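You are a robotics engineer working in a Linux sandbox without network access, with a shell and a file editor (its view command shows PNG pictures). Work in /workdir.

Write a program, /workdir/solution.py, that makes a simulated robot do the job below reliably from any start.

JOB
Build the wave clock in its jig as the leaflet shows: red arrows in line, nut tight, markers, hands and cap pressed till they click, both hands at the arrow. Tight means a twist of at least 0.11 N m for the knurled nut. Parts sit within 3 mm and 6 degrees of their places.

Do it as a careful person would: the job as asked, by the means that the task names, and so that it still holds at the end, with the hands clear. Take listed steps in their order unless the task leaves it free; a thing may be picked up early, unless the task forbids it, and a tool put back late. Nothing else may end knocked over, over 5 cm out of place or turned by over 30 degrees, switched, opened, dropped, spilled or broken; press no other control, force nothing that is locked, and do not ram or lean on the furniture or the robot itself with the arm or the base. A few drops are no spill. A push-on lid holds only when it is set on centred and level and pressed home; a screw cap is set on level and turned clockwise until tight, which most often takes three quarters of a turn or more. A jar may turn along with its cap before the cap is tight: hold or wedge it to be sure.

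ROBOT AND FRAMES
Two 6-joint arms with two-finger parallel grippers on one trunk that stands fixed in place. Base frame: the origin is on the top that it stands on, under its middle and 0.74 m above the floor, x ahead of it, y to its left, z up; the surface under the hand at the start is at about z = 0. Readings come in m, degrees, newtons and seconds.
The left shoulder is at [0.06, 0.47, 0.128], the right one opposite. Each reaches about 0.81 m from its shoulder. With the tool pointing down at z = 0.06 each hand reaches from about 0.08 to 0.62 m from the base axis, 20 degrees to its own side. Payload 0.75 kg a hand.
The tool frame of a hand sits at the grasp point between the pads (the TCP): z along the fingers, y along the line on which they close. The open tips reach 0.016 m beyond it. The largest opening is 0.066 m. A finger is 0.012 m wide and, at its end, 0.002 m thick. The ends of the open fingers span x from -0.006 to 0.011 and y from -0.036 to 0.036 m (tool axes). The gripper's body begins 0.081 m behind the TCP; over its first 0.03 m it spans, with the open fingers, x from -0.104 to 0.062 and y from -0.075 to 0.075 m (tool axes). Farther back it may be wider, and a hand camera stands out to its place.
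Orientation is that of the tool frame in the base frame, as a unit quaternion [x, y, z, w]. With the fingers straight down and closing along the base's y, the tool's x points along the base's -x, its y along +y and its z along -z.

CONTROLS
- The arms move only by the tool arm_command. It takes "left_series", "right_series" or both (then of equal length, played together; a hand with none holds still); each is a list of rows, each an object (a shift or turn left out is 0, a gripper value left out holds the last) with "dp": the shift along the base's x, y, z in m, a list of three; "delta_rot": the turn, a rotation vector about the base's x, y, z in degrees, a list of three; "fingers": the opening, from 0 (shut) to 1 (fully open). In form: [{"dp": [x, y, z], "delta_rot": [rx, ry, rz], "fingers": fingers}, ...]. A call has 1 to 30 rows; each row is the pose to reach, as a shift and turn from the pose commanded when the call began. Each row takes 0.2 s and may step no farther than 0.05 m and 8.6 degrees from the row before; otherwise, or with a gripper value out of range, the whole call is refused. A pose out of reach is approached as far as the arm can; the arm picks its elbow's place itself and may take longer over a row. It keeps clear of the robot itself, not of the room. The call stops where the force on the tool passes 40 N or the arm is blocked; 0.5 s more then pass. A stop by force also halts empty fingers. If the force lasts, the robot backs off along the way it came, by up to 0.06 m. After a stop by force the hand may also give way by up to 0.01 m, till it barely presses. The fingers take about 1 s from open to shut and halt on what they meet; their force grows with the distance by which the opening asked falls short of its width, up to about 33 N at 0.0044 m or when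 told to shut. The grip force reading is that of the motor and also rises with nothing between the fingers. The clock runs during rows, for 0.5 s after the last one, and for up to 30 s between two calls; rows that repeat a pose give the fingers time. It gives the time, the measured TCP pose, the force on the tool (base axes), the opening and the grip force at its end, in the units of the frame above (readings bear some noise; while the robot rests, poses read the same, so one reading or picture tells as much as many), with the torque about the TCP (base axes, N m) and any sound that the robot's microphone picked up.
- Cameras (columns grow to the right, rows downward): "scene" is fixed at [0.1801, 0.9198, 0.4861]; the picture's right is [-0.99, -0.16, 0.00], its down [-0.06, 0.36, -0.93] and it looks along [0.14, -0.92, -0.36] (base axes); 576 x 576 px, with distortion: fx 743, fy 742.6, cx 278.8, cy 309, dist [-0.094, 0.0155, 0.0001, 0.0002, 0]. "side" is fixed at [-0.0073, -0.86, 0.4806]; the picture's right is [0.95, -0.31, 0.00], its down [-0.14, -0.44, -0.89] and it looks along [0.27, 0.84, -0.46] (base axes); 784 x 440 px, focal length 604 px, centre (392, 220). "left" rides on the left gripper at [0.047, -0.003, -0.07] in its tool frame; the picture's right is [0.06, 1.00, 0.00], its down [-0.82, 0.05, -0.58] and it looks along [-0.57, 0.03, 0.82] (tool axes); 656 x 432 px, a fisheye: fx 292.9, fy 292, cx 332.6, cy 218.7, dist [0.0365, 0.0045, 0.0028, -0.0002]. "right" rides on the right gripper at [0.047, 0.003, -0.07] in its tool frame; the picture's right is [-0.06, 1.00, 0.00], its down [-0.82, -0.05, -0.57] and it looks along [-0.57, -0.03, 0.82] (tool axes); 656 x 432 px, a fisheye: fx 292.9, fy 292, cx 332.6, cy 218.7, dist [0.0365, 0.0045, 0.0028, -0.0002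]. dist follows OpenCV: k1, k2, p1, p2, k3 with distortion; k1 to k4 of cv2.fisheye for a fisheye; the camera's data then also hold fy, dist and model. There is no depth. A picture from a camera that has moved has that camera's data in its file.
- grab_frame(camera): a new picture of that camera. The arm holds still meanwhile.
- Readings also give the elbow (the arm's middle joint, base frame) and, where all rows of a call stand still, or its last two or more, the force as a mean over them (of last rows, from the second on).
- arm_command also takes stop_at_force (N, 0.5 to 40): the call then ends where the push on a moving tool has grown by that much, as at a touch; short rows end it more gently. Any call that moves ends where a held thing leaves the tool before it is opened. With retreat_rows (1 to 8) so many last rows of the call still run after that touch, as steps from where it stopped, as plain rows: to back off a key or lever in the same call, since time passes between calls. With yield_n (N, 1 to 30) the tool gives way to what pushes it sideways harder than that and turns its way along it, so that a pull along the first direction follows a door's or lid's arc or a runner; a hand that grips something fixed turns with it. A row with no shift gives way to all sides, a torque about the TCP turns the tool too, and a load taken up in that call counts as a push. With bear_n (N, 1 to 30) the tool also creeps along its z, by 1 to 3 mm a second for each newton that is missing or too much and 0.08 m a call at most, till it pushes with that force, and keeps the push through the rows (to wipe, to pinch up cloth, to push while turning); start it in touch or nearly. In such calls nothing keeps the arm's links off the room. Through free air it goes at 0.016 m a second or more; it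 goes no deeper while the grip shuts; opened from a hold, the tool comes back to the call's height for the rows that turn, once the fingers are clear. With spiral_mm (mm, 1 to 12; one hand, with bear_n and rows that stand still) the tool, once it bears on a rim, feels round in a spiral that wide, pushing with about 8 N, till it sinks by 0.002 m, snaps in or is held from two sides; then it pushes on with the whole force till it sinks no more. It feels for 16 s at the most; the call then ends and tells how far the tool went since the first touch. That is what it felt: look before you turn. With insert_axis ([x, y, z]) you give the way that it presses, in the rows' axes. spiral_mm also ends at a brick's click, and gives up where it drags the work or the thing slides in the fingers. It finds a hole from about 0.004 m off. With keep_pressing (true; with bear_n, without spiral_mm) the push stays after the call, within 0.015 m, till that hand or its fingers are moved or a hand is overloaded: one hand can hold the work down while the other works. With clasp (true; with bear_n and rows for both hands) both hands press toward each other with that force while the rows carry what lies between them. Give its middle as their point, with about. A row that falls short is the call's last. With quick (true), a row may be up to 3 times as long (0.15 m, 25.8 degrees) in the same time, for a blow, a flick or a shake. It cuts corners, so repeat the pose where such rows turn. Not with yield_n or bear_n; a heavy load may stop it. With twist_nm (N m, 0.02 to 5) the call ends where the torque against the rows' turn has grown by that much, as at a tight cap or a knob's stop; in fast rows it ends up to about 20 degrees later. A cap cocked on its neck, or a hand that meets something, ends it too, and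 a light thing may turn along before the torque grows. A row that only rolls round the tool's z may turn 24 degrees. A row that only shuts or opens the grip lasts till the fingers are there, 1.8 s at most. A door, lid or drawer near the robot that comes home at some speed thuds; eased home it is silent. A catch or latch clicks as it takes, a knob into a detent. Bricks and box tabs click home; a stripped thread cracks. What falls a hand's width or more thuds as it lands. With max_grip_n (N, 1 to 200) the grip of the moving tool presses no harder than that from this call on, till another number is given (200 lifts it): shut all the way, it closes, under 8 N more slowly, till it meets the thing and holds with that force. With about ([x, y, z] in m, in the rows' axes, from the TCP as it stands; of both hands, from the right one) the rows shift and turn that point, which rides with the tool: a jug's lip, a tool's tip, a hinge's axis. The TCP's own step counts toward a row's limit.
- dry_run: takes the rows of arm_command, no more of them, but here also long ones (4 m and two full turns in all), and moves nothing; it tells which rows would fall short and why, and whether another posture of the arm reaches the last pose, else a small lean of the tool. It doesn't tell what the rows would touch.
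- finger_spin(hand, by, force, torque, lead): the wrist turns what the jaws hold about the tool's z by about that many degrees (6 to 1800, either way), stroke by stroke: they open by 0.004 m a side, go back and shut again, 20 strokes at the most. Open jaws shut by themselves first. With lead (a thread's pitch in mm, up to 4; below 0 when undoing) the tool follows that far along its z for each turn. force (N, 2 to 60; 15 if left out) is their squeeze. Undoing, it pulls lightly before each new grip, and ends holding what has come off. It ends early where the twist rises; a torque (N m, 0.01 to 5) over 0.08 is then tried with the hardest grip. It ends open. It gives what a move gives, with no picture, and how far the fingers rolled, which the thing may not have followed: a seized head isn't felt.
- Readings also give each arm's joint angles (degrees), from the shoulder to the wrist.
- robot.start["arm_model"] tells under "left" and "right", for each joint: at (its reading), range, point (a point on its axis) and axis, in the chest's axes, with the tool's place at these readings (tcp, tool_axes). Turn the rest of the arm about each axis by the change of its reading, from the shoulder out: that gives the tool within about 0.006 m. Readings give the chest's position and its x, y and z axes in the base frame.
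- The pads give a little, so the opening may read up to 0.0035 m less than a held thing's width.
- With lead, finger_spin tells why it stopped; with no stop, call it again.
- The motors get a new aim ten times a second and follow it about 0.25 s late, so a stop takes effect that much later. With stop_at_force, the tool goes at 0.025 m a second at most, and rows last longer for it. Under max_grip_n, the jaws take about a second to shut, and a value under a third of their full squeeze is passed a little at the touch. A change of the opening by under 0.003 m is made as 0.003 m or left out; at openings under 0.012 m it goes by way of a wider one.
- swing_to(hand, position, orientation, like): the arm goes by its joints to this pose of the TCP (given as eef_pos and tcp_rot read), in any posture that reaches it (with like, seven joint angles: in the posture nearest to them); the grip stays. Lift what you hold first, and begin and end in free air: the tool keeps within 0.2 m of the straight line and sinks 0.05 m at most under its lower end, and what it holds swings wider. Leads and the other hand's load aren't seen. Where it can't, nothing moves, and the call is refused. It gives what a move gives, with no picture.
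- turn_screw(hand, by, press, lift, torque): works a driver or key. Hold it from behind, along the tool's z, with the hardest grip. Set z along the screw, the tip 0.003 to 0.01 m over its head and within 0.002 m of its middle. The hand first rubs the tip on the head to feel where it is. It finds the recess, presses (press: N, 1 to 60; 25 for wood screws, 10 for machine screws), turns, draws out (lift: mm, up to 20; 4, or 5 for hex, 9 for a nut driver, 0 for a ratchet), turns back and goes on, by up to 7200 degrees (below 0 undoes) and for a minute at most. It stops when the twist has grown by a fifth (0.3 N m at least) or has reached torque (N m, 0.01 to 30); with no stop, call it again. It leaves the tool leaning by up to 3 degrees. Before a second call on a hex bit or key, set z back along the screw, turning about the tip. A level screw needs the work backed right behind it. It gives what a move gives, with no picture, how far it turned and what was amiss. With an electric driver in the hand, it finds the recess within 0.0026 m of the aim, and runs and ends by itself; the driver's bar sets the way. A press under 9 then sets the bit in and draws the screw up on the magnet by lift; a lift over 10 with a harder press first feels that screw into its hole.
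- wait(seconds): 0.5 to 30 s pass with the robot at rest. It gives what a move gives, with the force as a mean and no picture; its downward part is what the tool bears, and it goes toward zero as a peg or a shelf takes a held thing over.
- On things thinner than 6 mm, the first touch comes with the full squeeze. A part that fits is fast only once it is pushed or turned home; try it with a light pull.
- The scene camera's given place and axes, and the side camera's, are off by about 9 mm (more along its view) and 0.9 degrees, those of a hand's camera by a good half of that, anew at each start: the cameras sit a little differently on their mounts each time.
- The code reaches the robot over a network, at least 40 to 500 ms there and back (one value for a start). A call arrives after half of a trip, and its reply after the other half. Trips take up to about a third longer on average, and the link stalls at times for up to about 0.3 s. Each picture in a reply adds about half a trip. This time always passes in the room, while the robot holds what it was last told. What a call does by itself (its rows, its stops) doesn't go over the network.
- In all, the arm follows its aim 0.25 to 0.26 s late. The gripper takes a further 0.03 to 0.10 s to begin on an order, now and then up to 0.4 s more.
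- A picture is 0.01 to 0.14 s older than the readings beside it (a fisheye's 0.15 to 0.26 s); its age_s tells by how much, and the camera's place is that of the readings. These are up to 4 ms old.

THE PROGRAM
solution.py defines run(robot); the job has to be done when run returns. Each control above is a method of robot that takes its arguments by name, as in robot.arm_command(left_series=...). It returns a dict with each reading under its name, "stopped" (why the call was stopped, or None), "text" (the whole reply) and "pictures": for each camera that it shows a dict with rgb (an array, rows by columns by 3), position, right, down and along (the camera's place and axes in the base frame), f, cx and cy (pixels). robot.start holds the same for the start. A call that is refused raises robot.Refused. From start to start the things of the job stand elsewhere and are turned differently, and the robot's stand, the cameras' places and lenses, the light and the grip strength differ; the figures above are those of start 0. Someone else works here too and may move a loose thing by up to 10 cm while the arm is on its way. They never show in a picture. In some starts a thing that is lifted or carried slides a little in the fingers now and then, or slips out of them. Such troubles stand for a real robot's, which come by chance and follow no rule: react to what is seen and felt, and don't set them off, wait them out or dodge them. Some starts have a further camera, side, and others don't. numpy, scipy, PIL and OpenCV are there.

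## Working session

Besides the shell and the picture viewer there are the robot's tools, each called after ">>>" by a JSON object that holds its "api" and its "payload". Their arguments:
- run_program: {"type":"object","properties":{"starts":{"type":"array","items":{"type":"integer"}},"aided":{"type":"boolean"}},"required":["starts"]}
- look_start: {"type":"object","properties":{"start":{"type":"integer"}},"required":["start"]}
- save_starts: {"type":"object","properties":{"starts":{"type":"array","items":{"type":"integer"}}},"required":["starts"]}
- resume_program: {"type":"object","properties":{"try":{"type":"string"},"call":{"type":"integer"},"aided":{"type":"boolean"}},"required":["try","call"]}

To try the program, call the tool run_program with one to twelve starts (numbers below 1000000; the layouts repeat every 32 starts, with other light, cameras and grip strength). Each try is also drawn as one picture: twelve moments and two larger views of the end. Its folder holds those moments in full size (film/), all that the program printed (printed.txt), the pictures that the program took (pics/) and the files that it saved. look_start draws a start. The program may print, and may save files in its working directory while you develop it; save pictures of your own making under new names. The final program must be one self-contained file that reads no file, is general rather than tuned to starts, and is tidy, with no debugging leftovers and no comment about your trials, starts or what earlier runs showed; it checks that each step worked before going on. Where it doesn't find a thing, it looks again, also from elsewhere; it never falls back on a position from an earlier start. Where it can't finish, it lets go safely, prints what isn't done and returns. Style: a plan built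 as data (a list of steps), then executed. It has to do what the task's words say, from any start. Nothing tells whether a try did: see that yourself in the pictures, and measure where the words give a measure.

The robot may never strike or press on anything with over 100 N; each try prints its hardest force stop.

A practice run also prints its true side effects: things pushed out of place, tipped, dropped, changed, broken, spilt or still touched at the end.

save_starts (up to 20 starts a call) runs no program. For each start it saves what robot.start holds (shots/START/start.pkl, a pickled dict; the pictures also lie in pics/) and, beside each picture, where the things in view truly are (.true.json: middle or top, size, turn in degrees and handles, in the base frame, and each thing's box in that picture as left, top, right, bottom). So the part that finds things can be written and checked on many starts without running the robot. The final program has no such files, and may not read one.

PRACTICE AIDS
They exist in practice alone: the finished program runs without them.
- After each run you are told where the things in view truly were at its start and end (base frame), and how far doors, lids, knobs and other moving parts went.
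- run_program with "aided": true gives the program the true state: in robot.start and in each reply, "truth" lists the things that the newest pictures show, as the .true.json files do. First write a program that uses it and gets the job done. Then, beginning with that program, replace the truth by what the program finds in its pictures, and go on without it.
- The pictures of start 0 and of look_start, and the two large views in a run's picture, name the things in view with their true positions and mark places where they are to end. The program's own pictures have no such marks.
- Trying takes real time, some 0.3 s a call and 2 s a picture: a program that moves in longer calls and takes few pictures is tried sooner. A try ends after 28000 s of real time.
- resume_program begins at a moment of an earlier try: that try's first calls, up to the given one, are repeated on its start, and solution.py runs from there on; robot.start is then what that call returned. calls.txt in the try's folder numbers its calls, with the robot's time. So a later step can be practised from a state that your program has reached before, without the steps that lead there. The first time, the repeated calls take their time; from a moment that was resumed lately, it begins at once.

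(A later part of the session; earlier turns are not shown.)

```bash
cd /workdir; cat src/a_geometry.py src/e_arm.py src/f_parts.py
```

```text
"""Builds the wave clock in its jig.

The hand cameras first calibrate both arms on the jig, the trays and the dial. The leaflet's steps
are then drawn up as a list and carried out one by one, each checked by sight before the next.
Lengths are in metres and angles in degrees unless a name or a comment says otherwise.
"""
import itertools
import re
from contextlib import suppress
from dataclasses import dataclass
from functools import partial

import cv2
import numpy as np
from scipy import ndimage
from scipy.spatial.transform import Rotation

# ---------------------------------------------------------------- geometry

MM = 0.001
X, Y, Z = np.eye(3)
DOWN = np.diag([-1.0, 1.0, -1.0])


def turn(vector):
    """Rotation matrix of a rotation vector."""
    return cv2.Rodrigues(np.radians(np.asarray(vector, float)))[0]


def turn_of(matrix):
    """Rotation vector of a rotation matrix."""
    return Rotation.from_matrix(matrix).as_rotvec(degrees=True)


def norm(v):
    return np.linalg.norm(v, axis=-1)


def unit(v):
    v = np.asarray(v, float)
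    return v / (norm(v)[..., None] + 1e-12)


def wrap(angle, period=360.0):
    return (angle + period / 2) % period - period / 2


def bearing(v):
    return float(np.degrees(np.arctan2(v[1], v[0])))


def heading(angle):
    a = np.radians(angle)
    return np.stack([np.cos(a), np.sin(a), np.zeros_like(a)], -1)


def angle_between(a, b):
    return float(np.degrees(np.arccos(np.clip(unit(a) @ unit(b), -1, 1))))


def attitude(yaw, pitch=0.0, roll=0.0):
    """Tool axes: fingers down, swung forward by pitch towards the bearing yaw, rolled about themselves."""
    return turn(Z * yaw) @ turn(-Y * pitch) @ DOWN @ turn(Z * roll)


class Pose:
    """A rigid placement: origin p and axes R."""

    def __init__(self, p=(0, 0, 0), R=np.eye(3)):
        self.p, self.R = np.array(p, float), np.array(R, float)

    def __matmul__(self, other):
        return Pose(self.p + self.R @ other.p, self.R @ other.R)

    def __call__(self, points):
        return np.asarray(points, float) @ self.R.T + self.p

    def inverse(self):
        return Pose(-self.R.T @ self.p, self.R.T)

    def shifted(self, by):
        return Pose(self.p + by, self.R)

    def turned(self, vector, about=None):
        about, R = self.p if about is None else about, turn(vector)
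        return Pose(about + R @ (self.p - about), R @ self.R)

    def towards(self, other, part):
        return Pose(self.p + (other.p - self.p) * part, turn(turn_of(other.R @ self.R.T) * part) @ self.R)

    @property
    def yaw(self):
        return bearing(self.R[:, 0])

    @property
    def tilt(self):
        return angle_between(self.R[:, 2], Z)


def level(p, yaw=0.0):
    return Pose(p, turn(Z * yaw))


# ---------------------------------------------------------------- the arms' linkage

SIDES = ('left', 'right')
SENSE = {'left': -1.0, 'right': 1.0}
SHOULDER = {'left': np.array([0.06, 0.47, 0.128]), 'right': np.array([0.06, -0.47, 0.128])}
LINKS = np.array([[0, 0, 0], [0.06, 0, 0.3], [0, 0, 0.3], [0, 0, 0], [0, 0, 0], [0, 0, 0.2]])


def forward(side, q, base=None):
    """The tool's pose at joint angles q, with a point on each joint's axis and that axis."""
    base = base or Pose(SHOULDER[side])
    p, R, points, axes = base.p, base.R, [], []
    for axis, angle, link in zip((Z * SENSE[side], Y, Y, Z * SENSE[side], Y, Z * SENSE[side]), q, LINKS):
        points.append(p)
        axes.append(R @ axis)
        R = R @ turn(axis * angle)
        p = p + R @ link
    return Pose(p, R), np.array(points), np.array(axes)


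def inverse(side, tool, base=None, wrist_down=True):
    """Joint angles for a tool pose (elbow up, wrist bent down or up), or None beyond the arm's length."""
    tool = (base or Pose(SHOULDER[side])).inverse() @ tool
    wrist = tool.p - LINKS[5, 2] * tool.R[:, 2]
    upper, fore, crook = norm(LINKS[1]), norm(LINKS[2]), np.arctan2(LINKS[1, 0], LINKS[1, 2])
    cosine = (wrist @ wrist - upper ** 2 - fore ** 2) / (2 * upper * fore)
    if abs(cosine) >= 1:
        return None
    bend = np.arccos(cosine)
    lean = np.arctan2(norm(wrist[:2]), wrist[2]) - np.arctan2(fore * np.sin(bend), upper + fore * cosine)
    q = np.degrees([np.arctan2(wrist[1], wrist[0]), lean - crook, bend + crook])
    M = (turn(Z * q[0]) @ turn(Y * (q[1] + q[2]))).T @ tool.R
    hand = np.degrees([np.arctan2(M[1, 2], M[0, 2]), np.arccos(np.clip(M[2, 2], -1, 1)), np.arctan2(M[2, 1], -M[2, 0])])
    if not wrist_down:
        hand = wrap(hand * [1, -1, 1] + [180, 0, 180])
    return np.r_[q, hand] * [SENSE[side], 1, 1, SENSE[side], 1, SENSE[side]]


def slides(directions):
    """Twists (motion of the origin, turn in radians) per millimetre along these directions."""
    return np.c_[directions * MM, np.zeros_like(directions)]


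def hinges(points, axes):
    """Twists per degree about these axes."""
    return np.radians(np.c_[np.cross(points, axes), axes])


# ---------------------------------------------------------------- moving an arm

FULL_OPENING, TIP, PAD_MIDDLE = 0.066, 0.0156, 0.0033
# So many rows at rest let an arm come to a standstill before a picture.
STILL = 4
PINCH = np.array([PAD_MIDDLE, 0, TIP])
STIFFNESS = np.array([43, 265, 227, 78, 74, 10.4])
JOINT_RANGE = np.array([[-170, 170], [-95, 68], [20, 172], [-165, 165], [-100, 121], [-168, 168]])


class Setback(Exception):
    """A step did not work out; it may be tried again."""


def in_range(q):
    return q is not None and bool(np.all((q > JOINT_RANGE[:, 0]) & (q < JOINT_RANGE[:, 1]))) and abs(q[4]) > 10


def joint_lag(side, q):
    """How far the joints trail their command: by weight, and by friction in either direction."""
    tool, points, axes = forward(side, q)
    weights = ((1, 0.35 * points[1] + 0.65 * points[2], 7.8), (2, (points[2] + points[3]) / 2, 7.8), (5, tool([0, 0, -0.12]), 7.4))
    load = sum((np.cross(at - points, -Z * weight) * axes).sum(1) * (np.arange(6) <= last) for last, at, weight in weights)
    return -load * [0, 0.146, 0.146, 0.8, 0.3, 0], np.array([0.1, 0.3, 0.19, 0.15, 0.22, 0.2]) + np.abs(load) * [0, 0.053, 0.05, 0.1, 0, 0]


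def eased(count):
    """Fractions of a way that takes about count steps, slow at both ends."""
    speeds = np.ones(1) if count <= 1 else np.r_[0.45, np.ones(int(np.ceil(count - 1))), 0.5, 0.2]
    return np.cumsum(speeds) / speeds.sum()


class Arm:
    """One arm. Its poses are true ones: the calibration and the joints' lag are allowed for."""

    def __init__(self, robot, side, cal, clicks):
        self.robot, self.side, self.cal, self.clicks, self.load, self.other = robot, side, cal, clicks, None, None
        self.read(robot.start)
        self.command = forward(side, self.q)[0].shifted(Z * 0.0053).turned(Y * -0.87)
        self.doubt = 1.0

    def read(self, reply):
        self.reply = reply
        self.width, self.force = reply[self.side + '_grip_width'], np.array(reply[self.side + '_contact_force'])
        told = Pose(reply[self.side + '_eef_pos'], Rotation.from_quat(reply[self.side + '_tcp_rot']).as_matrix())
        q = np.delete(np.array(reply[self.side + '_joint angles'], float), 2)
        tool, points, axes = forward(self.side, q)
        J = np.vstack([np.eye(6) / 0.04, np.radians(np.cross(axes, tool.p - points)).T / 0.00008, axes.T / 0.04])
        self.q = q + np.linalg.lstsq(J, np.r_[np.zeros(6), (told.p - tool.p) / 0.00008, turn_of(told.R @ tool.R.T) / 0.04], rcond=None)[0]

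    @property
    def pose(self):
        return self.cal.tool(self.side, self.q)

    def joints(self, pose):
        return self.cal.joints(self.side, pose, self.q[4] > 0)

    def reaches(self, pose):
        return in_range(self.joints(pose))

    def way(self, start, goal, step=0.036):
        """Poses along the straight line; the wrist turns as its joints allow. None if some are out of reach."""
        first, last = self.joints(start), self.joints(goal)
        if first is None or not in_range(last):
            return None
        swing = np.abs(last - first)[3:].max()
        poses = [start.towards(goal, part) for part in eased(max(norm(goal.p - start.p) / step, norm(turn_of(goal.R @ start.R.T)) / 6.5))]
        if swing > 60 or not all(map(self.reaches, poses[2:])):
            parts = eased(max(norm(goal.p - start.p) / step, swing / 6.5))
            poses = [Pose(start.p + part * (goal.p - start.p), self.cal.tool(self.side, first + part * (last - first)).R) for part in parts]
        return poses if all(map(self.reaches, poses[2:])) else None

    def within_limits(self, commands):
        """The commands, with more put in wherever a step would be too long for one row."""
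        pieces = (int(max(norm(b.p - a.p) / 0.049, norm(turn_of(b.R @ a.R.T)) / 8.4)) + 1 for a, b in zip([self.command] + commands, commands))
        return [a.towards(b, (k + 1) / count) for a, b, count in zip([self.command] + commands, commands, pieces) for k in range(count)]

    def send(self, commands, opening=None, **options):
        rows = [{'dp': (c.p - self.command.p).tolist(), 'delta_rot': turn_of(c.R @ self.command.R.T).tolist()} for c in self.within_limits(commands)]
        if opening is not None:
            rows = [dict(row, fingers=float(np.clip(opening / FULL_OPENING, 0, 1))) for row in rows]
        try:
            reply = self.robot.arm_command(**{self.side + '_series': rows}, **options)
        except self.robot.Refused as refusal:
            raise Setback(f'a move of the {self.side} arm was refused: {refusal}') from refusal
        self.command = commands[-1]
        self.note(reply, 'bear_n' in options)

    def note(self, reply, adrift=False):
        """Takes in a reply. After a call that steered itself, the commanded pose is guessed and then learnt anew."""
        self.read(reply)
        self.other.read(reply)
        self.listen(reply)
        self.cut_short = bool(reply['stopped']) or 'out of reach' in reply['text']
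        if adrift or self.cut_short:
            self.command, self.doubt = forward(self.side, self.q + joint_lag(self.side, self.q)[0])[0], 1.0

    def listen(self, reply):
        """Notes each snap of a part going home as 1, and each pop of one coming out as -1."""
        self.clicks += [1 if sound == 'snap' else -1 for line in re.findall('heard:.*', reply['text']) for sound in re.findall('snap|pop', line)]

    def commands_for(self, poses):
        """The commands that take the tool through these poses, and the one that then holds it still."""
        commands, before, way = [], self.q, np.zeros(6)
        for pose in poses:
            q = self.joints(pose)
            if q is None:
                raise Setback(f'the {self.side} arm cannot reach {pose.p.round(3)}')
            moving = np.abs(q - before) > [0.025, 0.04, 0.04, 0.08, 0.08, 0.15]
            way, before = np.where(moving, np.sign(q - before), way), np.where(moving, q, before)
            sag, friction = joint_lag(self.side, q)
            commands.append(forward(self.side, q + sag + way * friction)[0])
        return commands, forward(self.side, q + sag + 0.3 * way * friction)[0]

    def follow(self, poses, opening=None, rest=1, free=True, **options):
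        """Moves through the poses. A move through free air also corrects the idea of the commanded pose."""
        commands, holding = self.commands_for(poses)
        commands = self.within_limits(commands + commands[-1:] * 2 + [holding] * rest)
        for k in range(0, len(commands), 30):
            self.send(commands[k:k + 30], opening, **options)
            if self.cut_short:
                return False
        if free:
            miss = forward(self.side, self.q)[0], forward(self.side, self.joints(poses[-1]))[0]
            self.command = self.command.shifted(self.doubt * (miss[0].p - miss[1].p)).turned(self.doubt * turn_of(miss[0].R @ miss[1].R.T))
            self.doubt = max(0.25, self.doubt * 0.6)
        return True

    def go(self, *goals, step=0.036, **options):
        ways = [self.way(a, b, step) for a, b in zip((self.pose,) + goals, goals)]
        if None in ways:
            raise Setback(f'the {self.side} arm has no way to {goals[-1].p.round(3)}')
        if not self.follow(sum(ways, []), **options):
            raise Setback(f'the {self.side} arm was stopped: {self.reply["stopped"] or "out of reach"}')

    def settle(self, goal, within=0.0006, height=0.0012, tries=6):
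        """Corrects until the tool is within a level distance, and a height, of the goal."""
        for _ in range(tries):
            miss = self.pose.p - goal.p
            if norm(miss[:2]) < within and abs(miss[2]) < height:
                return
            self.go(goal)

    def lower(self, goal, most):
        """Goes slowly down to the goal, and makes up for stopping short by aiming up to most below it."""
        self.go(goal, step=0.003, free=False)
        short = self.pose.p[2] - goal.p[2]
        if short > 0.001:
            self.go(goal.shifted(-Z * min(short, most)), step=0.003, free=False)

    def yielding(self, pose, force, at):
        """The pose to aim at so that the tool, kept at this pose by what it touches at the point at, exerts the force."""
        q = self.joints(pose)
        if q is None:
            raise Setback(f'the {self.side} arm cannot reach {pose.p.round(3)}')
        tool, points, axes = forward(self.side, q)
        return self.cal.tool(self.side, q + np.degrees((np.cross(tool(at) - points, force) * axes).sum(1) / STIFFNESS))

    def push(self, goal, forces, at):
        """Leans down on what the tool touches with one force after the other, such that it does not slide off the goal."""
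        aims = [self.joints(self.yielding(goal, -Z * force, at)) for force in forces]
        self.send([forward(self.side, q + joint_lag(self.side, q)[0])[0] for q in aims])

    @property
    def twist(self):
        """The torque against a clockwise turn of the downward hand."""
        return self.reply[self.side + '_ft_torque'][2]

    def fingers(self, opening, rows=3, **options):
        self.send([self.command] * rows, opening, **options)

    def look(self):
        reply = self.robot.grab_frame(camera=self.side)
        self.listen(reply)
        return Picture(self.side, reply['pictures'][self.side], self.q, self.width, self.cal)

    def view_of(self, target, distance, pitch=0.0, roll=0.0, yaw=0.0, off=18.0):
        """The tool pose from which the camera sees a target at a distance, off degrees from the fingers' direction."""
        R = attitude(bearing(target - SHOULDER[self.side]) + yaw, pitch, roll)
        return Pose(target - distance * R @ turn(-Y * off) @ Z - R @ MOUNT[self.side].p, R)


# ---------------------------------------------------------------- the parts' shapes

def prism(corners, low, high):
    return np.array([[x, y, z] for z in (low, high) for x, y in corners], float) * MM


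def drum(diameter, low, high):
    return prism(heading(np.arange(0, 360, 12.0))[:, :2] * diameter / 2, low, high)


@dataclass(eq=False)
class Kind:
    """A sort of part. Its frame has the origin in the middle of the face it rests on when fitted, and z up its axis.

    Its shape is a list of convex solids, of which those from the number in_front on show against the earlier ones.
    """
    name: str
    tone: str
    width: float
    height: float
    solids: list
    peg: float = 0.0
    in_front: int = 0

    def middle(self, pose):
        return pose([0, 0, self.height / 2])

    def resting(self, place, R):
        """The pose, with these axes, in which it rests on a surface with its middle over the place."""
        offset = R @ [0, 0, self.height / 2]
        return Pose([*(place - offset)[:2], place[2] - (np.vstack(self.solids) @ R[2]).min()], R)


def round_part(name, tone, width, height, *more, peg=0.0, bevel=0.0):
    body = np.vstack([drum(width, bevel, height - bevel), drum(width - 2 * bevel, 0, height)]) if bevel else drum(width, 0, height)
    return Kind(name, tone, width * MM, height * MM, [body, *more], peg * MM)


def blade(length, widest, half_width):
    return prism([(0, -2.8), (widest, -half_width), (length, 0), (widest, half_width), (0, 2.8)], 0.5, 1.5)


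BODY = np.vstack([corner + 2.5 * heading(90 * k - np.arange(0, 91, 30.0))[:, :2] for k, corner in enumerate(rectangle(51, 51))])
SHAFT = Kind('shaft', 'gold', 0.008, 0.0545, [drum(8, 16, 32), drum(5, 32, 41.5), drum(3, 41.5, 49.5), drum(1.6, 49.5, 54.5)])
MOVEMENT = Kind('clock movement', 'black', 0.056, 0.016, [np.vstack([prism(BODY, 2, 14), prism(0.96 * BODY, 0.3, 15.7)]), prism([(28, -10), (50, -10), (50, 10), (28, 10)], 1, 2), *SHAFT.solids], in_front=2)
RUBBER = round_part('rubber washer', 'black', 24, 3)
BRASS = round_part('brass washer', 'gold', 20, 2)
NUT = round_part('knurled nut', 'steel', 19.5, 6)
LARGE = round_part('large marker', 'gold', 17.5, 10, np.vstack([drum(7.4, -5, 0), drum(5.4, -6, 0)]), peg=6, bevel=0.5)
SMALL = round_part('small marker', 'black', 13.2, 10, np.vstack([drum(5.8, -5, 0), drum(4, -6, 0)]), peg=6, bevel=0.6)
HOUR = round_part('hour hand', 'black', 13.9, 8, blade(56.5, 36.5, 6.7))
MINUTE = round_part('minute hand', 'black', 13.9, 8, blade(85, 55, 4.6))
CAP = round_part('red cap', 'red', 12, 8)
KIT = {MOVEMENT: 1, MINUTE: 1, HOUR: 1, RUBBER: 1, BRASS: 1, NUT: 1, CAP: 1, LARGE: 4, SMALL: 8}
HANDS = (HOUR, MINUTE)
POINTED = (MOVEMENT, *HANDS)
PUSH_FITS = (LARGE, SMALL, HOUR, MINUTE, CAP)


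def silhouette(kind, pose, camera, spacing=2.0):
    """Points (in the part's frame) along the outline of its convex solids, their pixels, outward normals and solids."""
    hulls, found = [], []
    for number, solid in enumerate(kind.solids):
        pixels = camera.project(pose(solid))
        order = cv2.convexHull(pixels.astype(np.float32), returnPoints=False)[:, 0]
        ring = np.r_[order, order[0]]
        sides = np.diff(pixels[ring], axis=0)
        normals = unit(sides[:, ::-1] * [1, -1])
        normals *= np.sign((normals * (pixels[order] - pixels.mean(0))).sum())
        hulls.append((normals, (normals * pixels[order]).sum(1)))
        way = np.r_[0, np.cumsum(norm(sides))]
        at = (np.arange(int(np.clip(way[-1] / spacing, 8, 160))) + 0.5)
        at *= way[-1] / len(at)
        points = np.column_stack([np.interp(at, way, solid[ring, k]) for k in range(3)])
        found.append((points, normals[np.searchsorted(way, at) - 1], np.full(len(at), number)))
    points, normals, owner = map(np.concatenate, zip(*found))
    pixels, keep = camera.project(pose(points)), np.ones(len(points), bool)
    for number, (outward, limit) in enumerate(hulls):
        keep &= (owner == number) | ((owner >= kind.in_front) & (number < kind.in_front)) | (((pixels + 1.5 * normals) @ outward.T - limit).max(1) > 0.5)
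    return points[keep], pixels[keep], normals[keep], owner[keep]


@dataclass
class Fit:
    """A part's pose as pictures show it, with the share and the number of its visible outline's points that agree."""
    pose: Pose
    support: float
    count: int


def part_edges(kind, pose, picture, camera, reach):
    points, pixels, normals, owner = silhouette(kind, pose, camera)
    shown = sample(picture.layer('clear'), pixels + 2 * normals) > 0.99
    points, pixels, normals, owner = points[shown], pixels[shown], normals[shown], owner[shown]
    dark = (kind.tone == 'black') & ((kind is not MOVEMENT) | (owner == 0))
    offset, good = np.zeros(len(points)), np.zeros(len(points), bool)
    if dark.any():
        offset[dark], rise = strongest_rise(picture.layer('shade' if reach > 2.5 else 'light'), pixels[dark], normals[dark], reach)
        good[dark] = rise > (0.012 if reach > 2.5 else 0.003)
    if not dark.all():
        offset[~dark], rise = strongest_rise(picture.layer('tint'), pixels[~dark], normals[~dark], reach)
        good[~dark] = rise > 0.008
    return Edges(points[good], (pixels + normals * offset[:, None])[good], normals[good], len(points), max(0.5, reach / 3))


def fit_pose(edges_of, start, sigma, views, reach):
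    """Fits a thing's edges to (picture, camera) views. sigma: how far (mm, degrees) it may be from the start pose."""
    x, sigma = np.zeros(6), np.asarray(sigma, float)
    for narrowing in (1, 0.7, 0.45, 0.25, 0, 0):
        pose = start.turned(x[3:]).shifted(x[:3] * MM)
        found = [(camera, edges_of(pose, picture, camera, np.clip(narrowing * reach * camera.focal[0] / norm(camera.p - pose.p), 1.8, 25))) for picture, camera in views]
        for _ in range(3):
            pose, A, b, agree = start.turned(x[3:]).shifted(x[:3] * MM), np.diag(sigma ** -2.0), -x / sigma ** 2, 0
            for camera, edges in found:
                world = pose(edges.points)
                slope = camera.slope(world, edges.normals)
                J = np.c_[slope * MM, np.radians(np.cross(world - pose.p, slope))]
                miss = ((camera.project(world) - edges.pixels) * edges.normals).sum(1)
                weight = 0.3 / (edges.scatter ** 2 + miss ** 2)
                A, b, agree = A + J.T @ (J * weight[:, None]), b - J.T @ (weight * miss), agree + (np.abs(miss) < 0.9).sum()
            x = x + np.linalg.solve(A, b)
    sought = sum(edges.sought for _, edges in found)
    return Fit(start.turned(x[3:]).shifted(x[:3] * MM), agree / max(sought, 1), int(agree))


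def fit_part(kind, start, sigma, views, reach=0.004):
    return fit_pose(partial(part_edges, kind), start, sigma, views, reach)


def best_fit(kind, starts, sigma, views, reach=0.004):
    return max((fit_part(kind, start, sigma, views, reach) for start in starts), key=lambda fit: fit.count * fit.support)


def fit_shape(shape, start, sigma, views, reach=0.004):
    return fit_pose(partial(shape_edges, shape), start, sigma, views, reach)
```

```bash
cd /workdir; cat dev/tr.py; cat dev/x1.py; cat lg.sh dev/lg.sh 2>/dev/null
```

```text
# practice harness: tracing, checkpoints
import sys,time,pickle,os,traceback,inspect as _i
import lib
from lib import *
from hx import Rec,mm,note
import dv
np.set_printoptions(precision=3,suppress=True,linewidth=190)
PEEK=False; LOG=None; FITS=[]; RB=None; JOB=None
def log(*a): print(f'#{RB.n if RB else 0}',*a,file=LOG,flush=True)
def ps(p): return f'{mm(p.p)} yaw{p.yaw:.1f} tilt{p.tilt:.1f}'
def caller():
    f=sys._getframe(2)
    while f.f_code.co_name.startswith('<') or f.f_code.co_name in('tried','best_fit'): f=f.f_back
    return f.f_code.co_name
def install():
    fp,fs,look,nt=lib.fit_part,lib.fit_shape,Arm.look,Arm.note
    def keep(who,what,start,f,views):
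        FITS.append((RB.n,who,what,f,[(p.call,p.side,c,p.width) for p,c in views]))
        log('  fit',who,getattr(what,'name',None) or getattr(what,'func',what).__name__,'d',mm(f.pose.p-start.p),turn_of(f.pose.R@start.R.T).round(1),'sup %.2f/%d'%(f.support,f.count),'->',ps(f.pose) if who!='measure_load' else mm(f.pose.p))
    def fit_part(kind,start,sigma,views,reach=0.004):
        f=fp(kind,start,sigma,views,reach); who=caller()
        if who not in('examine','see','take','measure_load'): keep(who,kind,start,f,views)
        return f
    bf=lib.best_fit
    def best_fit(kind,starts,sigma,views,reach=0.004):
        f=bf(kind,starts,sigma,views,reach); who=caller()
        if who=='see': FITS.append((RB.n,who,kind,f,[(p.call,p.side,c,p.width) for p,c in views]))
        else: keep(who,kind,starts[0],f,views)
        return f
    lib.best_fit=best_fit
    def fit_shape(shape,start,sigma,views,reach=0.004):
        f=fs(shape,start,sigma,views,reach); keep(caller(),shape,start,f,views); return f
    lib.fit_part,lib.fit_shape=fit_part,fit_shape
    def look2(s): p=look(s); p.call=RB.n; return p
    Arm.look=look2
    def note2(s,reply,adrift=False):
        r=nt(s,reply,adrift); t=note(reply)
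        if t or reply['stopped']: log('  NOTE',s.side,reply['stopped'],t,'at',mm(s.pose.p),'w',s.width)
        return r
    Arm.note=note2
    ex=Stock.examine
    def examine(s,k,pl,y,P,known=None):
        r=ex(s,k,pl,y,P,known)
        if r[1] and (r[0]>0.45 or known):
            FITS.append((RB.n,'examine',k,Fit(r[1],r[0],0),[(p.call,p.side,c,p.width) for p,c in s.best_views(P,k.middle(r[1]))]))
            if len(P)<3: log('  examine',k.name,'%.2f'%r[0],ps(r[1]),'d',known and mm(r[1].p-known.p))
        return r
    Stock.examine=examine
    def wrapm(cls,name,fmt):
        m=getattr(cls,name)
        def w(s,*a,**k):
            t=time.process_time(); r=m(s,*a,**k); log(' ',name,fmt(s,r,*a,**k),'cpu%.1f'%(time.process_time()-t)); return r
        setattr(cls,name,w)
    def fm(s,r,part,base,goals,final=True,taken_as=None):
        if not r: return f'{part.kind.name} {ps(part.pose)} {base} NONE'
        arm,tool,l=r; g=s.places[base]@l.goal@l.held.inverse()
        return f'{part.kind.name} {ps(part.pose)} {arm.side}{" BALL" if taken_as else ""} gripyaw {(l.held.R[:,0].round(2)).tolist() if part.kind in HANDS else ""} lean {180-tool.tilt:.0f}/{180-g.tilt:.0f} depth {1000*(TIP-l.held(Z*part.kind.height/2)[2]):.1f} to {base} {ps(s.places[base]@l.goal)} q {arm.joints(tool).round()} {arm.joints(g).round()}'
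    wrapm(Handler,'plan_move',fm)
    wrapm(Handler,'take',lambda s,r,arm,tool,l:f'w {arm.width}')
    wrapm(Handler,'press',lambda s,r,*a,**k:f'height {r*1000:.1f}')
    wrapm(Stock,'survey',lambda s,r,*a:str({k.name:s.missing(k) for k in KIT if s.missing(k)}))
    wrapm(Job,'plan_dial_move',lambda s,r:f'turn {r[2]} dial {ps(s.places["dial"])} q {s.left.joints(r[0]).round()} {s.left.joints(s.dial_over_seat(r[1],.011)).round()}')
    def miss(tag,arm):
        if JOB and arm.load and arm.load.part.kind is not DIAL:
            t=JOB.aim(arm); log('   ',tag,mm(arm.pose.p-t.p),turn_of(arm.pose.R@t.R.T).round(1),'F',arm.force,'w',arm.width)
            if PEEK and arm.load.part.kind in HANDS:
                h=arm.load.held; JOB.measure_load(arm,arm.look()); log('    peek',tag,ps(arm.pose@arm.load.held)); arm.load.held=h
        else: log('   ',tag,'at',mm(arm.pose(PINCH)),'F',arm.force)
    pu,sd=Arm.push,Arm.send
    def push(s,goal,forces,at):
        if tuple(forces)==(2,4,4,4): miss('down',s)
        pu(s,goal,forces,at); miss('push%d'%forces[-1],s)
    def send(s,c,opening=None,**o):
        if 'bear_n' in o: miss('before',s)
        sd(s,c,opening,**o)
        if 'bear_n' in o: miss('spiral',s)
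    Arm.push,Arm.send=push,send
    wrapm(Job,'see',lambda s,r,k,seat,*a:f'{k.name} d {mm(r.pose.p-seat.p)} {ps(r.pose)} sup {r.support:.2f}/{r.count} dial {ps(s.places["dial"])} jig yaw {s.places["jig"].yaw:.1f}')
    wrapm(Job,'nut_holds',lambda s,r,arm:f'{r} {arm.twist}')
    Job.recover=(lambda m:lambda s:(log('RECOVER'),m(s)))(Job.recover)
    lib.print=lambda *a:(log('PRINT',*a),print(f'#{RB.n}',*a))
    lg=Handler.let_go
    def let_go(s,arm,*a):
        if arm.load: log('  let_go',ps(arm.pose@arm.load.held),'miss',mm(arm.pose.p-s.aim(arm).p))
        return lg(s,arm,*a)
    Handler.let_go=let_go
def save(job,name):
    pics=job.cal.pictures; job.cal.pictures=[] if name!=2 else pics
    for p in pics: p.forget()
    for a in job.arms.values(): a.robot=None; a.reply={k:v for k,v in a.reply.items() if k!='pictures'}
    pickle.dump((RB.n,job),open(f'ck_{name}.pkl','wb')); job.cal.pictures=pics
    for a in job.arms.values(): a.robot=RB
def begin(robot,ck=None):
    global LOG,RB,JOB
    LOG=open('log.txt','w'); install()
    if ck:
        n,job=pickle.load(open(ck,'rb')); RB=Rec(robot,n)
        for a in job.arms.values(): a.robot=RB; a.read(robot.start); a.clicks=job.clicks
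    else: RB=Rec(robot); job=Job(RB)
    JOB=job; return job
def end(job): job.cal.pictures=[]; pickle.dump((FITS,job.cal),open('fits.pkl','wb'))
def drive(robot,ck=None,only=range(99),hook=None):
    job=begin(robot,ck)
    try:
        if hook: hook(job)
        for k,(name,action) in enumerate(job.plan()):
            if k not in only: continue
            log('STEP',k,name); n=RB.n
            if not job.attempt(action): print('gave up at',k,name); break
            if RB.n>n: save(job,k); log('DONE',k,'clock',max(job.right.reply['clock'],job.left.reply['clock']))
        else: print('all done, call',RB.n)
        job.stand_down()
    except Exception: print(traceback.format_exc()[-900:])
    finally: end(job)
import tr
from tr import *
rng=np.random.default_rng(1)
def trials(job,kind,n):
    rim,entry,seat=SPINDLES[kind]
    arm=job.fetch_for_shaft(kind,seat); job.deliver(arm,PIN_TOP+0.014-seat)
    load=arm.load; at=load.held.p; c0=sum(job.clicks); clear=PIN_TOP+0.004-seat; entry-=seat
    def miss(): return (arm.pose@load.held).p-(job.places[load.base]@load.goal).p
    tang=np.cross(Z,unit((job.aim(arm).p-SHOULDER[arm.side])*[1,1,0]))
    for t in range(n):
        f,down=[(2,2.5),(3.5,2.5),(2,4.5),(3.5,4.5)][t%4]
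        off=np.r_[rng.normal(0,.0005,2),0]; tool=job.aim(arm).shifted(off)
        arm.settle(tool.shifted(Z*clear),0.0004,0.0012,5); m0=miss()
        arm.go(tool.shifted(Z*(entry-0.003)),step=0.003,free=False); m1=miss(); out=[]
        arm.push(tool.shifted(Z*entry),(1,2,3,3),at); m2=miss()
        if kind is not CAP and miss()[2]<entry+0.003:
            for a in (0,90,45,135,0,90):
                if miss()[2]<entry-0.0015: break
                d=turn(Z*a)@tang
                arm.follow([arm.yielding(tool.shifted(Z*entry),-Z*down+f*k*d,at) for k in (0,.5,1,1,.5,0,-.5,-1,-1,-.5,0)],free=False)
                out.append(mm(miss()))
        log('TRIAL',kind.name.split()[0],arm.side,f,down,'top',mm(m0),'down',mm(m1),'push',mm(m2),'sweeps',len(out),*out,'IN' if miss()[2]<entry-0.0015 else 'OUT','w',arm.width)
        if sum(job.clicks)>c0: log('SNAPPED'); job.let_go(arm); job.record(load.part,job.places[load.base]@load.goal); break
        arm.go(Pose(arm.pose.p,tool.R),free=False)
        arm.go(Pose([*arm.pose.p[:2],tool.p[2]+clear+0.002],tool.R),step=0.004,free=False)
        if t%4==3: job.deliver(arm,PIN_TOP+0.014-seat); at=load.held.p
def run(robot):
    job=begin(robot)
    try:
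        job.fit_markers=lambda hours:None
        for k,(name,action) in enumerate(job.plan()):
            if 12<k<25: continue
            log('STEP',k,name); n=tr.RB.n
            if 25<=k<=27:
                try: trials(job,(HOUR,MINUTE,CAP)[k-25],(16,16,8)[k-25])
                except Setback as e: log('trial setback',e); print('trial setback',e)
            if not job.attempt(action): print('gave up at',k,name); break
        else: print('all done, call',tr.RB.n)
        job.stand_down()
    except Exception: print(traceback.format_exc()[-900:])
    finally: end(job)
# sh lg.sh run [from-step [to-step]] : condensed log
f=$(ls -d /workdir/runs/$1*|head -1)/log.txt
awk -v a="STEP ${2:-0} " -v b="STEP ${3:-99} " 'index($0,a){f=1} index($0,b){f=0} f' $f | grep -v -E 'examine|DONE|board_shape' | sed -E "s/the (left|right) tool went since the first touch/went/; s/, 'stopped in row.*\] at / at /; s/stopped in row [0-9]+ \((left|right) hand\): //; s/; the commanded pose is now the measured one//; s/ cpu[0-9.]+//; s/ +/ /g; s/ marker//; s/gripyaw lean/lean/; s/, / /g" | cut -c1-${W:-170}
```

```bash
cd /workdir; ls runs | tail -16; W=170 sh dev/lg.sh 039_start47 9 13 2>/dev/null || ls dev
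```

```text
036_start5
037_start34
037_start37
037_start41
037_start47
037_start49
037_start52
037_start55
037_start56
038_start0
039_start34
039_start41
039_start47
039_start49
039_start52
039_start62
#249 STEP 9 brass washer on the shaft
#253 plan_move brass washer [392.0 -191.3 16.2] yaw-92.2 tilt0.1 right lean 20/20 depth 4.5 to dial [302.6 97.1 61.0] yaw74.3 tilt0.0 q [ 45. 16. 112. -17. 36. 48.] [66. 
#255 fit take brass washer d [0.3 0.1 -0.0] [-0. 0. 0.] sup 0.75/60 -> [392.3 -191.2 16.2] yaw-92.2 tilt0.1
#260 take w 0.0176
#262 fit measure_load brass washer d [0.1 -0.1 -0.3] [0. 0.6 0. ] sup 1.00/48 -> [0.1 -0.1 -0.3]
#262 fit refit dial_shape d [-0.2 -0.1 0.4] [-0. -0. 0.2] sup 0.97/96 -> [302.4 97.0 55.4] yaw-0.7 tilt0.0
#269 let_go [302.2 96.3 61.0] yaw74.4 tilt0.1 miss [-0.2 -0.6 -0.0]
#272 STEP 10 brass washer down
#277 push4 at [303.1 101.3 61.6] F [-0.9 -1.1 1.6]
#278 push0 at [302.7 100.7 60.0] F [-1.9 -4.5 -1.3]
#279 press height 2.4
#279 STEP 11 nut on the shaft
#283 plan_move knurled nut [389.8 -251.2 16.0] yaw-92.2 tilt0.0 right lean 20/20 depth 4.5 to dial [302.4 97.0 62.0] yaw74.3 tilt0.0 q [ 41. 11. 119. -22. 36. 62.] [66. 4
#285 fit take knurled nut d [0.2 -0.2 0.0] [ 0. -0. 0.] sup 0.91/77 -> [390.0 -251.5 16.0] yaw-92.2 tilt0.0
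#288 take w 0.0182
#290 fit measure_load knurled nut d [0.0 -0.1 0.1] [ 0. 0.5 -0. ] sup 0.96/49 -> [0.0 -0.1 0.1]
#290 fit refit dial_shape d [0.5 0.0 0.5] [-0. -0. -0.1] sup 0.97/99 -> [302.9 97.0 55.5] yaw-0.8 tilt0.0
#298 let_go [303.1 98.5 63.1] yaw74.5 tilt0.5 miss [0.1 1.4 1.1]
#301 STEP 12 nut tight
#306 fit refit dial_shape d [-0.4 -0.2 0.3] [-0.1 -0. 0. ] sup 0.89/247 -> [302.6 96.8 55.3] yaw-0.7 tilt0.1
#306 see knurled nut d [-0.6 -0.8 -1.8] [302.4 96.2 60.2] yaw-0.7 tilt0.1 sup 0.80/97 dial [302.6 96.8 55.0] yaw-0.7 tilt0.0 jig yaw -0.6
#375 NOTE left the torque grew by the amount asked ['stopped in row 17 (left hand): the torque grew by the amount asked; the commanded pose is now the measured one'] at [
#384 nut_holds True 0.29
#390 fit refit dial_shape d [-0.2 -0.3 0.4] [-0.1 -0.1 0.8] sup 0.91/254 -> [302.4 96.4 55.4] yaw0.0 tilt0.1
#390 see knurled nut d [0.0 0.4 4.7] [302.6 97.2 61.7] yaw-0.7 tilt0.1 sup 0.62/79 dial [302.4 96.4 55.0] yaw0.0 tilt0.0 jig yaw -0.6
#390 PRINT Setback: the nut is not down on its washer.
#390 RECOVER
#394 fit refit dial_shape d [-0.2 0.1 0.2] [-0.1 -0. 0. ] sup 0.91/255 -> [302.2 96.6 55.2] yaw0.1 tilt0.1
#394 see knurled nut d [0.1 0.9 5.1] [302.4 97.3 62.1] yaw0.1 tilt0.1 sup 0.58/73 dial [302.2 96.6 55.0] yaw0.1 tilt0.0 jig yaw -0.6
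#401 PRINT Setback: the fingers have lost the nut.
#401 RECOVER
#407 fit refit dial_shape d [0.1 -0.1 0.4] [-0.1 -0. -0. ] sup 0.92/257 -> [302.3 96.5 55.4] yaw0.0 tilt0.1
#407 see knurled nut d [0.1 0.0 0.6] [302.5 97.4 62.6] yaw-0.0 tilt0.2 sup 0.52/64 dial [302.3 96.5 55.0] yaw0.0 tilt0.0 jig yaw -0.6
#414 PRINT Setback: the fingers have lost the nut.
#414 RECOVER
#420 fit refit dial_shape d [-0.0 -0.1 0.4] [-0.1 -0. -0. ] sup 0.87/244 -> [302.3 96.4 55.4] yaw0.0 tilt0.1
#420 see knurled nut d [-0.3 -1.0 -6.6] [302.2 96.4 56.1] yaw-0.0 tilt0.4 sup 0.54/64 dial [302.3 96.4 55.0] yaw0.0 tilt0.0 jig yaw -0.6
#427 NOTE left the torque grew by the amount asked ['stopped in row 3 (left hand): the torque grew by the amount asked; the commanded pose is now the measured one'] at [3
#430 nut_holds True 0.26
#436 fit refit dial_shape d [0.0 -0.1 0.4] [-0.1 -0.1 -0.1] sup 0.92/257 -> [302.3 96.3 55.4] yaw-0.0 tilt0.1
#436 see knurled nut d [0.1 0.8 5.6] [302.4 97.2 62.6] yaw-0.3 tilt0.3 sup 0.57/73 dial [302.3 96.3 55.0] yaw-0.0 tilt0.0 jig yaw -0.6
#436 PRINT Setback: the nut is not down on its washer.
#436 RECOVER
#440 fit refit dial_shape d [-0.1 0.1 0.5] [-0.1 -0. 0.1] sup 0.90/255 -> [302.2 96.4 55.5] yaw0.0 tilt0.1
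#440 see knurled nut d [0.1 0.7 4.9] [302.4 97.0 61.9] yaw-0.4 tilt0.1 sup 0.63/79 dial [302.2 96.4 55.0] yaw0.0 tilt0.0 jig yaw -0.6
#449 PRINT Setback: the fingers have lost the nut.
#449 RECOVER
#455 fit refit dial_shape d [0.2 -0.1 0.5] [-0.1 -0. 0.2] sup 0.91/256 -> [302.4 96.4 55.5] yaw0.2 tilt0.1
#455 see knurled nut d [0.1 0.2 0.7] [302.5 97.2 62.6] yaw-0.0 tilt0.0 sup 0.59/72 dial [302.4 96.4 55.0] yaw0.2 tilt0.0 jig yaw -0.6
#462 PRINT Setback: the fingers have lost the nut.
```

```bash
cd /workdir; W=170 sh dev/lg.sh 039_start41 4 12 | grep -v "fit sight_dial"
```

```text
#100 STEP 4 movement in the pocket
#106 plan_move clock movement [228.2 -355.7 -0.0] yaw36.5 tilt0.1 right lean 0/0 depth 2.5 to jig [256.7 50.1 31.5] yaw-0.2 tilt0.0 q [ 35. -12. 148. -2. 46. -1.] [70. 47
#108 fit take clock movement d [0.0 0.2 -0.0] [-0. 0. -0.1] sup 0.78/219 -> [228.2 -355.6 -0.0] yaw36.4 tilt0.1
#112 take w 0.055
#114 fit measure_load clock movement d [0.2 -0.0 0.4] [ 0. 0.2 -0.1] sup 0.73/213 -> [0.2 -0.0 0.4]
#114 fit refit jig_shape d [-0.1 -0.5 0.1] [-0. 0. -0.] sup 0.58/56 -> [256.5 49.7 0.0] yaw-0.2 tilt0.0
#114 fit refit jig_shape d [-0.2 -0.4 0.1] [-0. -0. -2.2] sup 0.51/50 -> [256.5 49.7 0.0] yaw0.6 tilt0.0
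#114 fit refit jig_shape d [-0.1 -0.5 0.1] [-0. 0. -0.2] sup 0.51/48 -> [256.6 49.7 0.0] yaw-3.4 tilt0.0
#114 fit refit jig_shape d [-0.1 -0.5 0.1] [-0. 0. -0.1] sup 0.46/43 -> [256.6 49.7 0.0] yaw5.7 tilt0.0
#114 fit refit jig_shape d [-0.2 -0.5 0.1] [-0. -0. -0.7] sup 0.46/44 -> [256.5 49.6 0.0] yaw-6.9 tilt0.0
#114 fit refit jig_shape d [-0.1 -0.5 0.1] [0. 0. 0.7] sup 0.43/41 -> [256.6 49.7 0.0] yaw9.5 tilt0.0
#114 fit refit jig_shape d [-0.1 -0.4 0.1] [-0. 0. 1.6] sup 0.46/44 -> [256.5 49.7 0.0] yaw-7.6 tilt0.0
#120 let_go [256.9 50.5 35.9] yaw-0.2 tilt0.3 miss [0.3 0.7 4.4]
#127 fit fit_movement shaft d [0.1 0.3 1.1] [ 0.3 -0.2 0. ] sup 0.85/102 -> [256.7 49.9 31.1] yaw-0.2 tilt0.3
#127 fit fit_movement shaft d [0.1 0.2 -3.7] [ 0.3 -0.1 0. ] sup 0.84/101 -> [256.6 49.9 31.3] yaw-0.2 tilt0.3
#127 fit fit_movement shaft d [-0.0 -0.1 0.6] [ 0. -0. 0.] sup 0.84/101 -> [256.6 49.9 30.6] yaw-0.2 tilt0.0
#127 STEP 5 rubber washer on the shaft
#131 plan_move rubber washer [337.2 -125.2 16.3] yaw-93.2 tilt0.2 right lean 10/10 depth 4.5 to jig [256.6 49.9 52.0] yaw74.8 tilt0.0 q [ 54. 20. 103. -8. 49. 30.] [70. 3
#133 fit take rubber washer d [-0.3 -0.0 0.0] [ 0. -0. 0.] sup 1.00/100 -> [336.8 -125.2 16.3] yaw-93.2 tilt0.2
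#140 take w 0.0211
#142 fit measure_load rubber washer d [-0.0 -0.0 1.4] [-0. -0.9 -0. ] sup 0.54/35 -> [-0.0 -0.0 1.4]
#142 fit refit jig_shape d [0.2 -0.1 0.0] [-0. -0. 0.1] sup 0.69/56 -> [256.7 49.5 -0.0] yaw-0.2 tilt0.0
#146 let_go [257.3 51.1 52.5] yaw74.7 tilt0.3 miss [0.4 1.3 0.6]
#149 STEP 6 rubber washer down
#157 push4 at [258.6 54.2 53.4] F [0.8 4.5 2.1]
#158 push0 at [258.6 54.1 53.2] F [ 0.7 0.8 -1.1]
#159 press height 3.3
#159 PRINT Setback: the rubber washer does not sit on its seat.
#159 RECOVER
#167 push4 at [256.8 54.6 53.4] F [-2.4 -6.4 0.2]
#168 push0 at [257.0 55.0 53.4] F [ 1.5 2.7 -0.2]
#169 press height 3.3
#169 PRINT Setback: the rubber washer does not sit on its seat.
#169 RECOVER
#181 push4 at [258.8 55.5 50.9] F [2.8 8.9 5.7]
#182 push0 at [259.2 55.1 51.0] F [0.4 0.7 0.8]
#183 press height 0.8
#183 STEP 7 room for the dial
#188 STEP 8 dial on the posts arrows in line
#194 fit refit dial_shape d [-0.0 0.0 -0.1] [-0.1 -0. -0.1] sup 0.93/339 -> [287.6 289.1 46.0] yaw-16.3 tilt0.1
#194 plan_dial_move turn 60.0 dial [287.6 289.1 46.0] yaw-16.3 tilt0.0 q [ 3. 40. 96. 55. 109. -56.] [ 29. 38. 104. 90. 83. -52.]
#196 fit pinch_dial dial_shape d [0.1 0.1 0.2] [-0.2 0.1 0.1] sup 0.76/105 -> [287.8 289.2 46.2] yaw-16.2 tilt0.2
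#214 fit refit dial_shape d [0.2 1.8 0.2] [-0. -0. 0.4] sup 0.92/335 -> [287.9 290.9 46.2] yaw43.9 tilt0.0
#214 plan_dial_move turn 0 dial [287.9 290.9 46.0] yaw43.9 tilt0.0 q [103. 19. 145. -64. 89. 75.] [ 99. 22. 140. -111. 79. 72.]
#216 fit pinch_dial dial_shape d [-0.1 -1.0 0.3] [-0. -0.1 -0.1] sup 0.55/97 -> [287.8 289.8 46.4] yaw43.7 tilt0.1
#254 STEP 9 brass washer on the shaft
#258 plan_move brass washer [333.8 -185.4 16.0] yaw-93.2 tilt0.1 right lean 10/10 depth 4.5 to dial [255.2 49.6 61.0] yaw75.1 tilt0.0 q [ 50. 14. 113. -10. 47. 43.] [70. 
#260 fit take brass washer d [-0.1 -0.1 0.0] [-0. -0. 0.] sup 0.99/82 -> [333.7 -185.5 16.0] yaw-93.2 tilt0.1
#265 take w 0.0183
#267 fit measure_load brass washer d [0.1 -0.0 -0.2] [-0. 0.5 -0. ] sup 1.00/53 -> [0.1 -0.0 -0.2]
#267 fit refit dial_shape d [0.1 -0.1 0.6] [-0. -0. 0.] sup 0.82/67 -> [255.3 49.6 55.6] yaw0.3 tilt0.0
#275 let_go [255.8 50.3 60.8] yaw75.0 tilt0.3 miss [0.5 0.7 -0.2]
#278 STEP 10 brass washer down
#282 push4 at [255.9 54.3 61.2] F [-1. -3.7 0.1]
#283 push0 at [256.3 54.7 60.8] F [ 0.3 -1.7 -1.1]
#284 press height 3.1
#284 PRINT Setback: the brass washer does not sit on its seat.
#284 RECOVER
#292 push4 at [256.5 54.6 59.7] F [-0.6 -0.5 2.4]
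#293 push0 at [256.3 53.9 60.0] F [-0.5 -0.5 0.1]
#294 press height 1.6
#294 STEP 11 nut on the shaft
#298 plan_move knurled nut [330.4 -245.5 16.2] yaw-93.2 tilt0.0 right lean 10/10 depth 6.0 to dial [255.3 49.6 62.0] yaw75.1 tilt0.0 q [ 43. 6. 124. -9. 43. 37.] [70. 37.
#300 fit take knurled nut d [0.1 0.1 0.0] [-0. 0. 0.] sup 0.88/77 -> [330.5 -245.4 16.2] yaw-93.2 tilt0.0
#304 take w 0.0176
#306 fit measure_load knurled nut d [0.1 -0.0 -0.0] [0. 0.5 0. ] sup 1.00/51 -> [0.1 -0.0 -0.0]
#306 fit refit dial_shape d [0.2 -0.3 0.5] [-0. -0. 0.] sup 0.92/79 -> [255.5 49.3 55.5] yaw0.3 tilt0.0
#312 let_go [256.2 48.4 63.1] yaw75.0 tilt0.2 miss [0.6 -0.9 1.1]
```

```bash
cd /workdir; cat dev/sf.py; cd dev; python sf.py 039_start47:390:see
```

```text
# show fits: python sf.py run call[:who] ...
from dv import *
import sys,glob
def load(run):
    d=sorted(glob.glob(f'/workdir/runs/{run}*'))[0]; return d,pickle.load(open(d+'/fits.pkl','rb'))[0]
class P: pass
def pic(d,call,side):
    calls=[int(l.split()[0]) for l in open(d+'/calls.txt') if 'grab_frame' in l]; files=sorted((f for f in glob.glob(d+'/pics/*.png') if '/000_' not in f),key=lambda f:int(f.split('/')[-1].split('_')[0]))
    p=P(); p.rgb=cv2.imread(files[calls.index(call)-len(calls)])[:,:,::-1].copy(); return p
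def views(d,V,cal):
    out=[]
    for c,side,cam,width in V:
        p=Picture.__new__(Picture); p.rgb=pic(d,c,side).rgb; p.side,p.width,p.cal,p.layers,p.lens,p.call=side,width,cal,{},cam,c; out.append((p,cam))
    return out
if __name__=='__main__':
  ims=[];lab=[]
  for spec in sys.argv[1:]:
    run,call,*who=spec.split(':'); d,F=load(run)
    S=[f for f in F if f[0]==int(call) and (not who or who[0] in f[1] or who[0] in getattr(f[2],'name',''))]
    n,w,what,f,V=max(S,key=lambda f:f[3].count or f[3].support) if len(who)<2 else S[int(who[1])]
    for c,side,cam,width in V:
        p=pic(d,c,side)
        if isinstance(what,Kind): im=crop(p,cam,what,f.pose,*((149,1) if what in POINTED else (49,3)))
        else:
            im=p.rgb
            for o,_ in what(f.pose.inverse()(cam.p)):
                for u in cam.project(f.pose(o.points)): cv2.circle(im,tuple(u.round().astype(int).tolist()),1,(255,0,255),-1)
            im=cv2.resize(im,(455,299),interpolation=cv2.INTER_AREA)
        ims.append(im); lab.append(f'{run} #{c} {w[:8]} {f.support:.2f}')
  sheet(ims,cols=4 if max(i.shape[1] for i in ims)<310 else 3,labels=lab)
```

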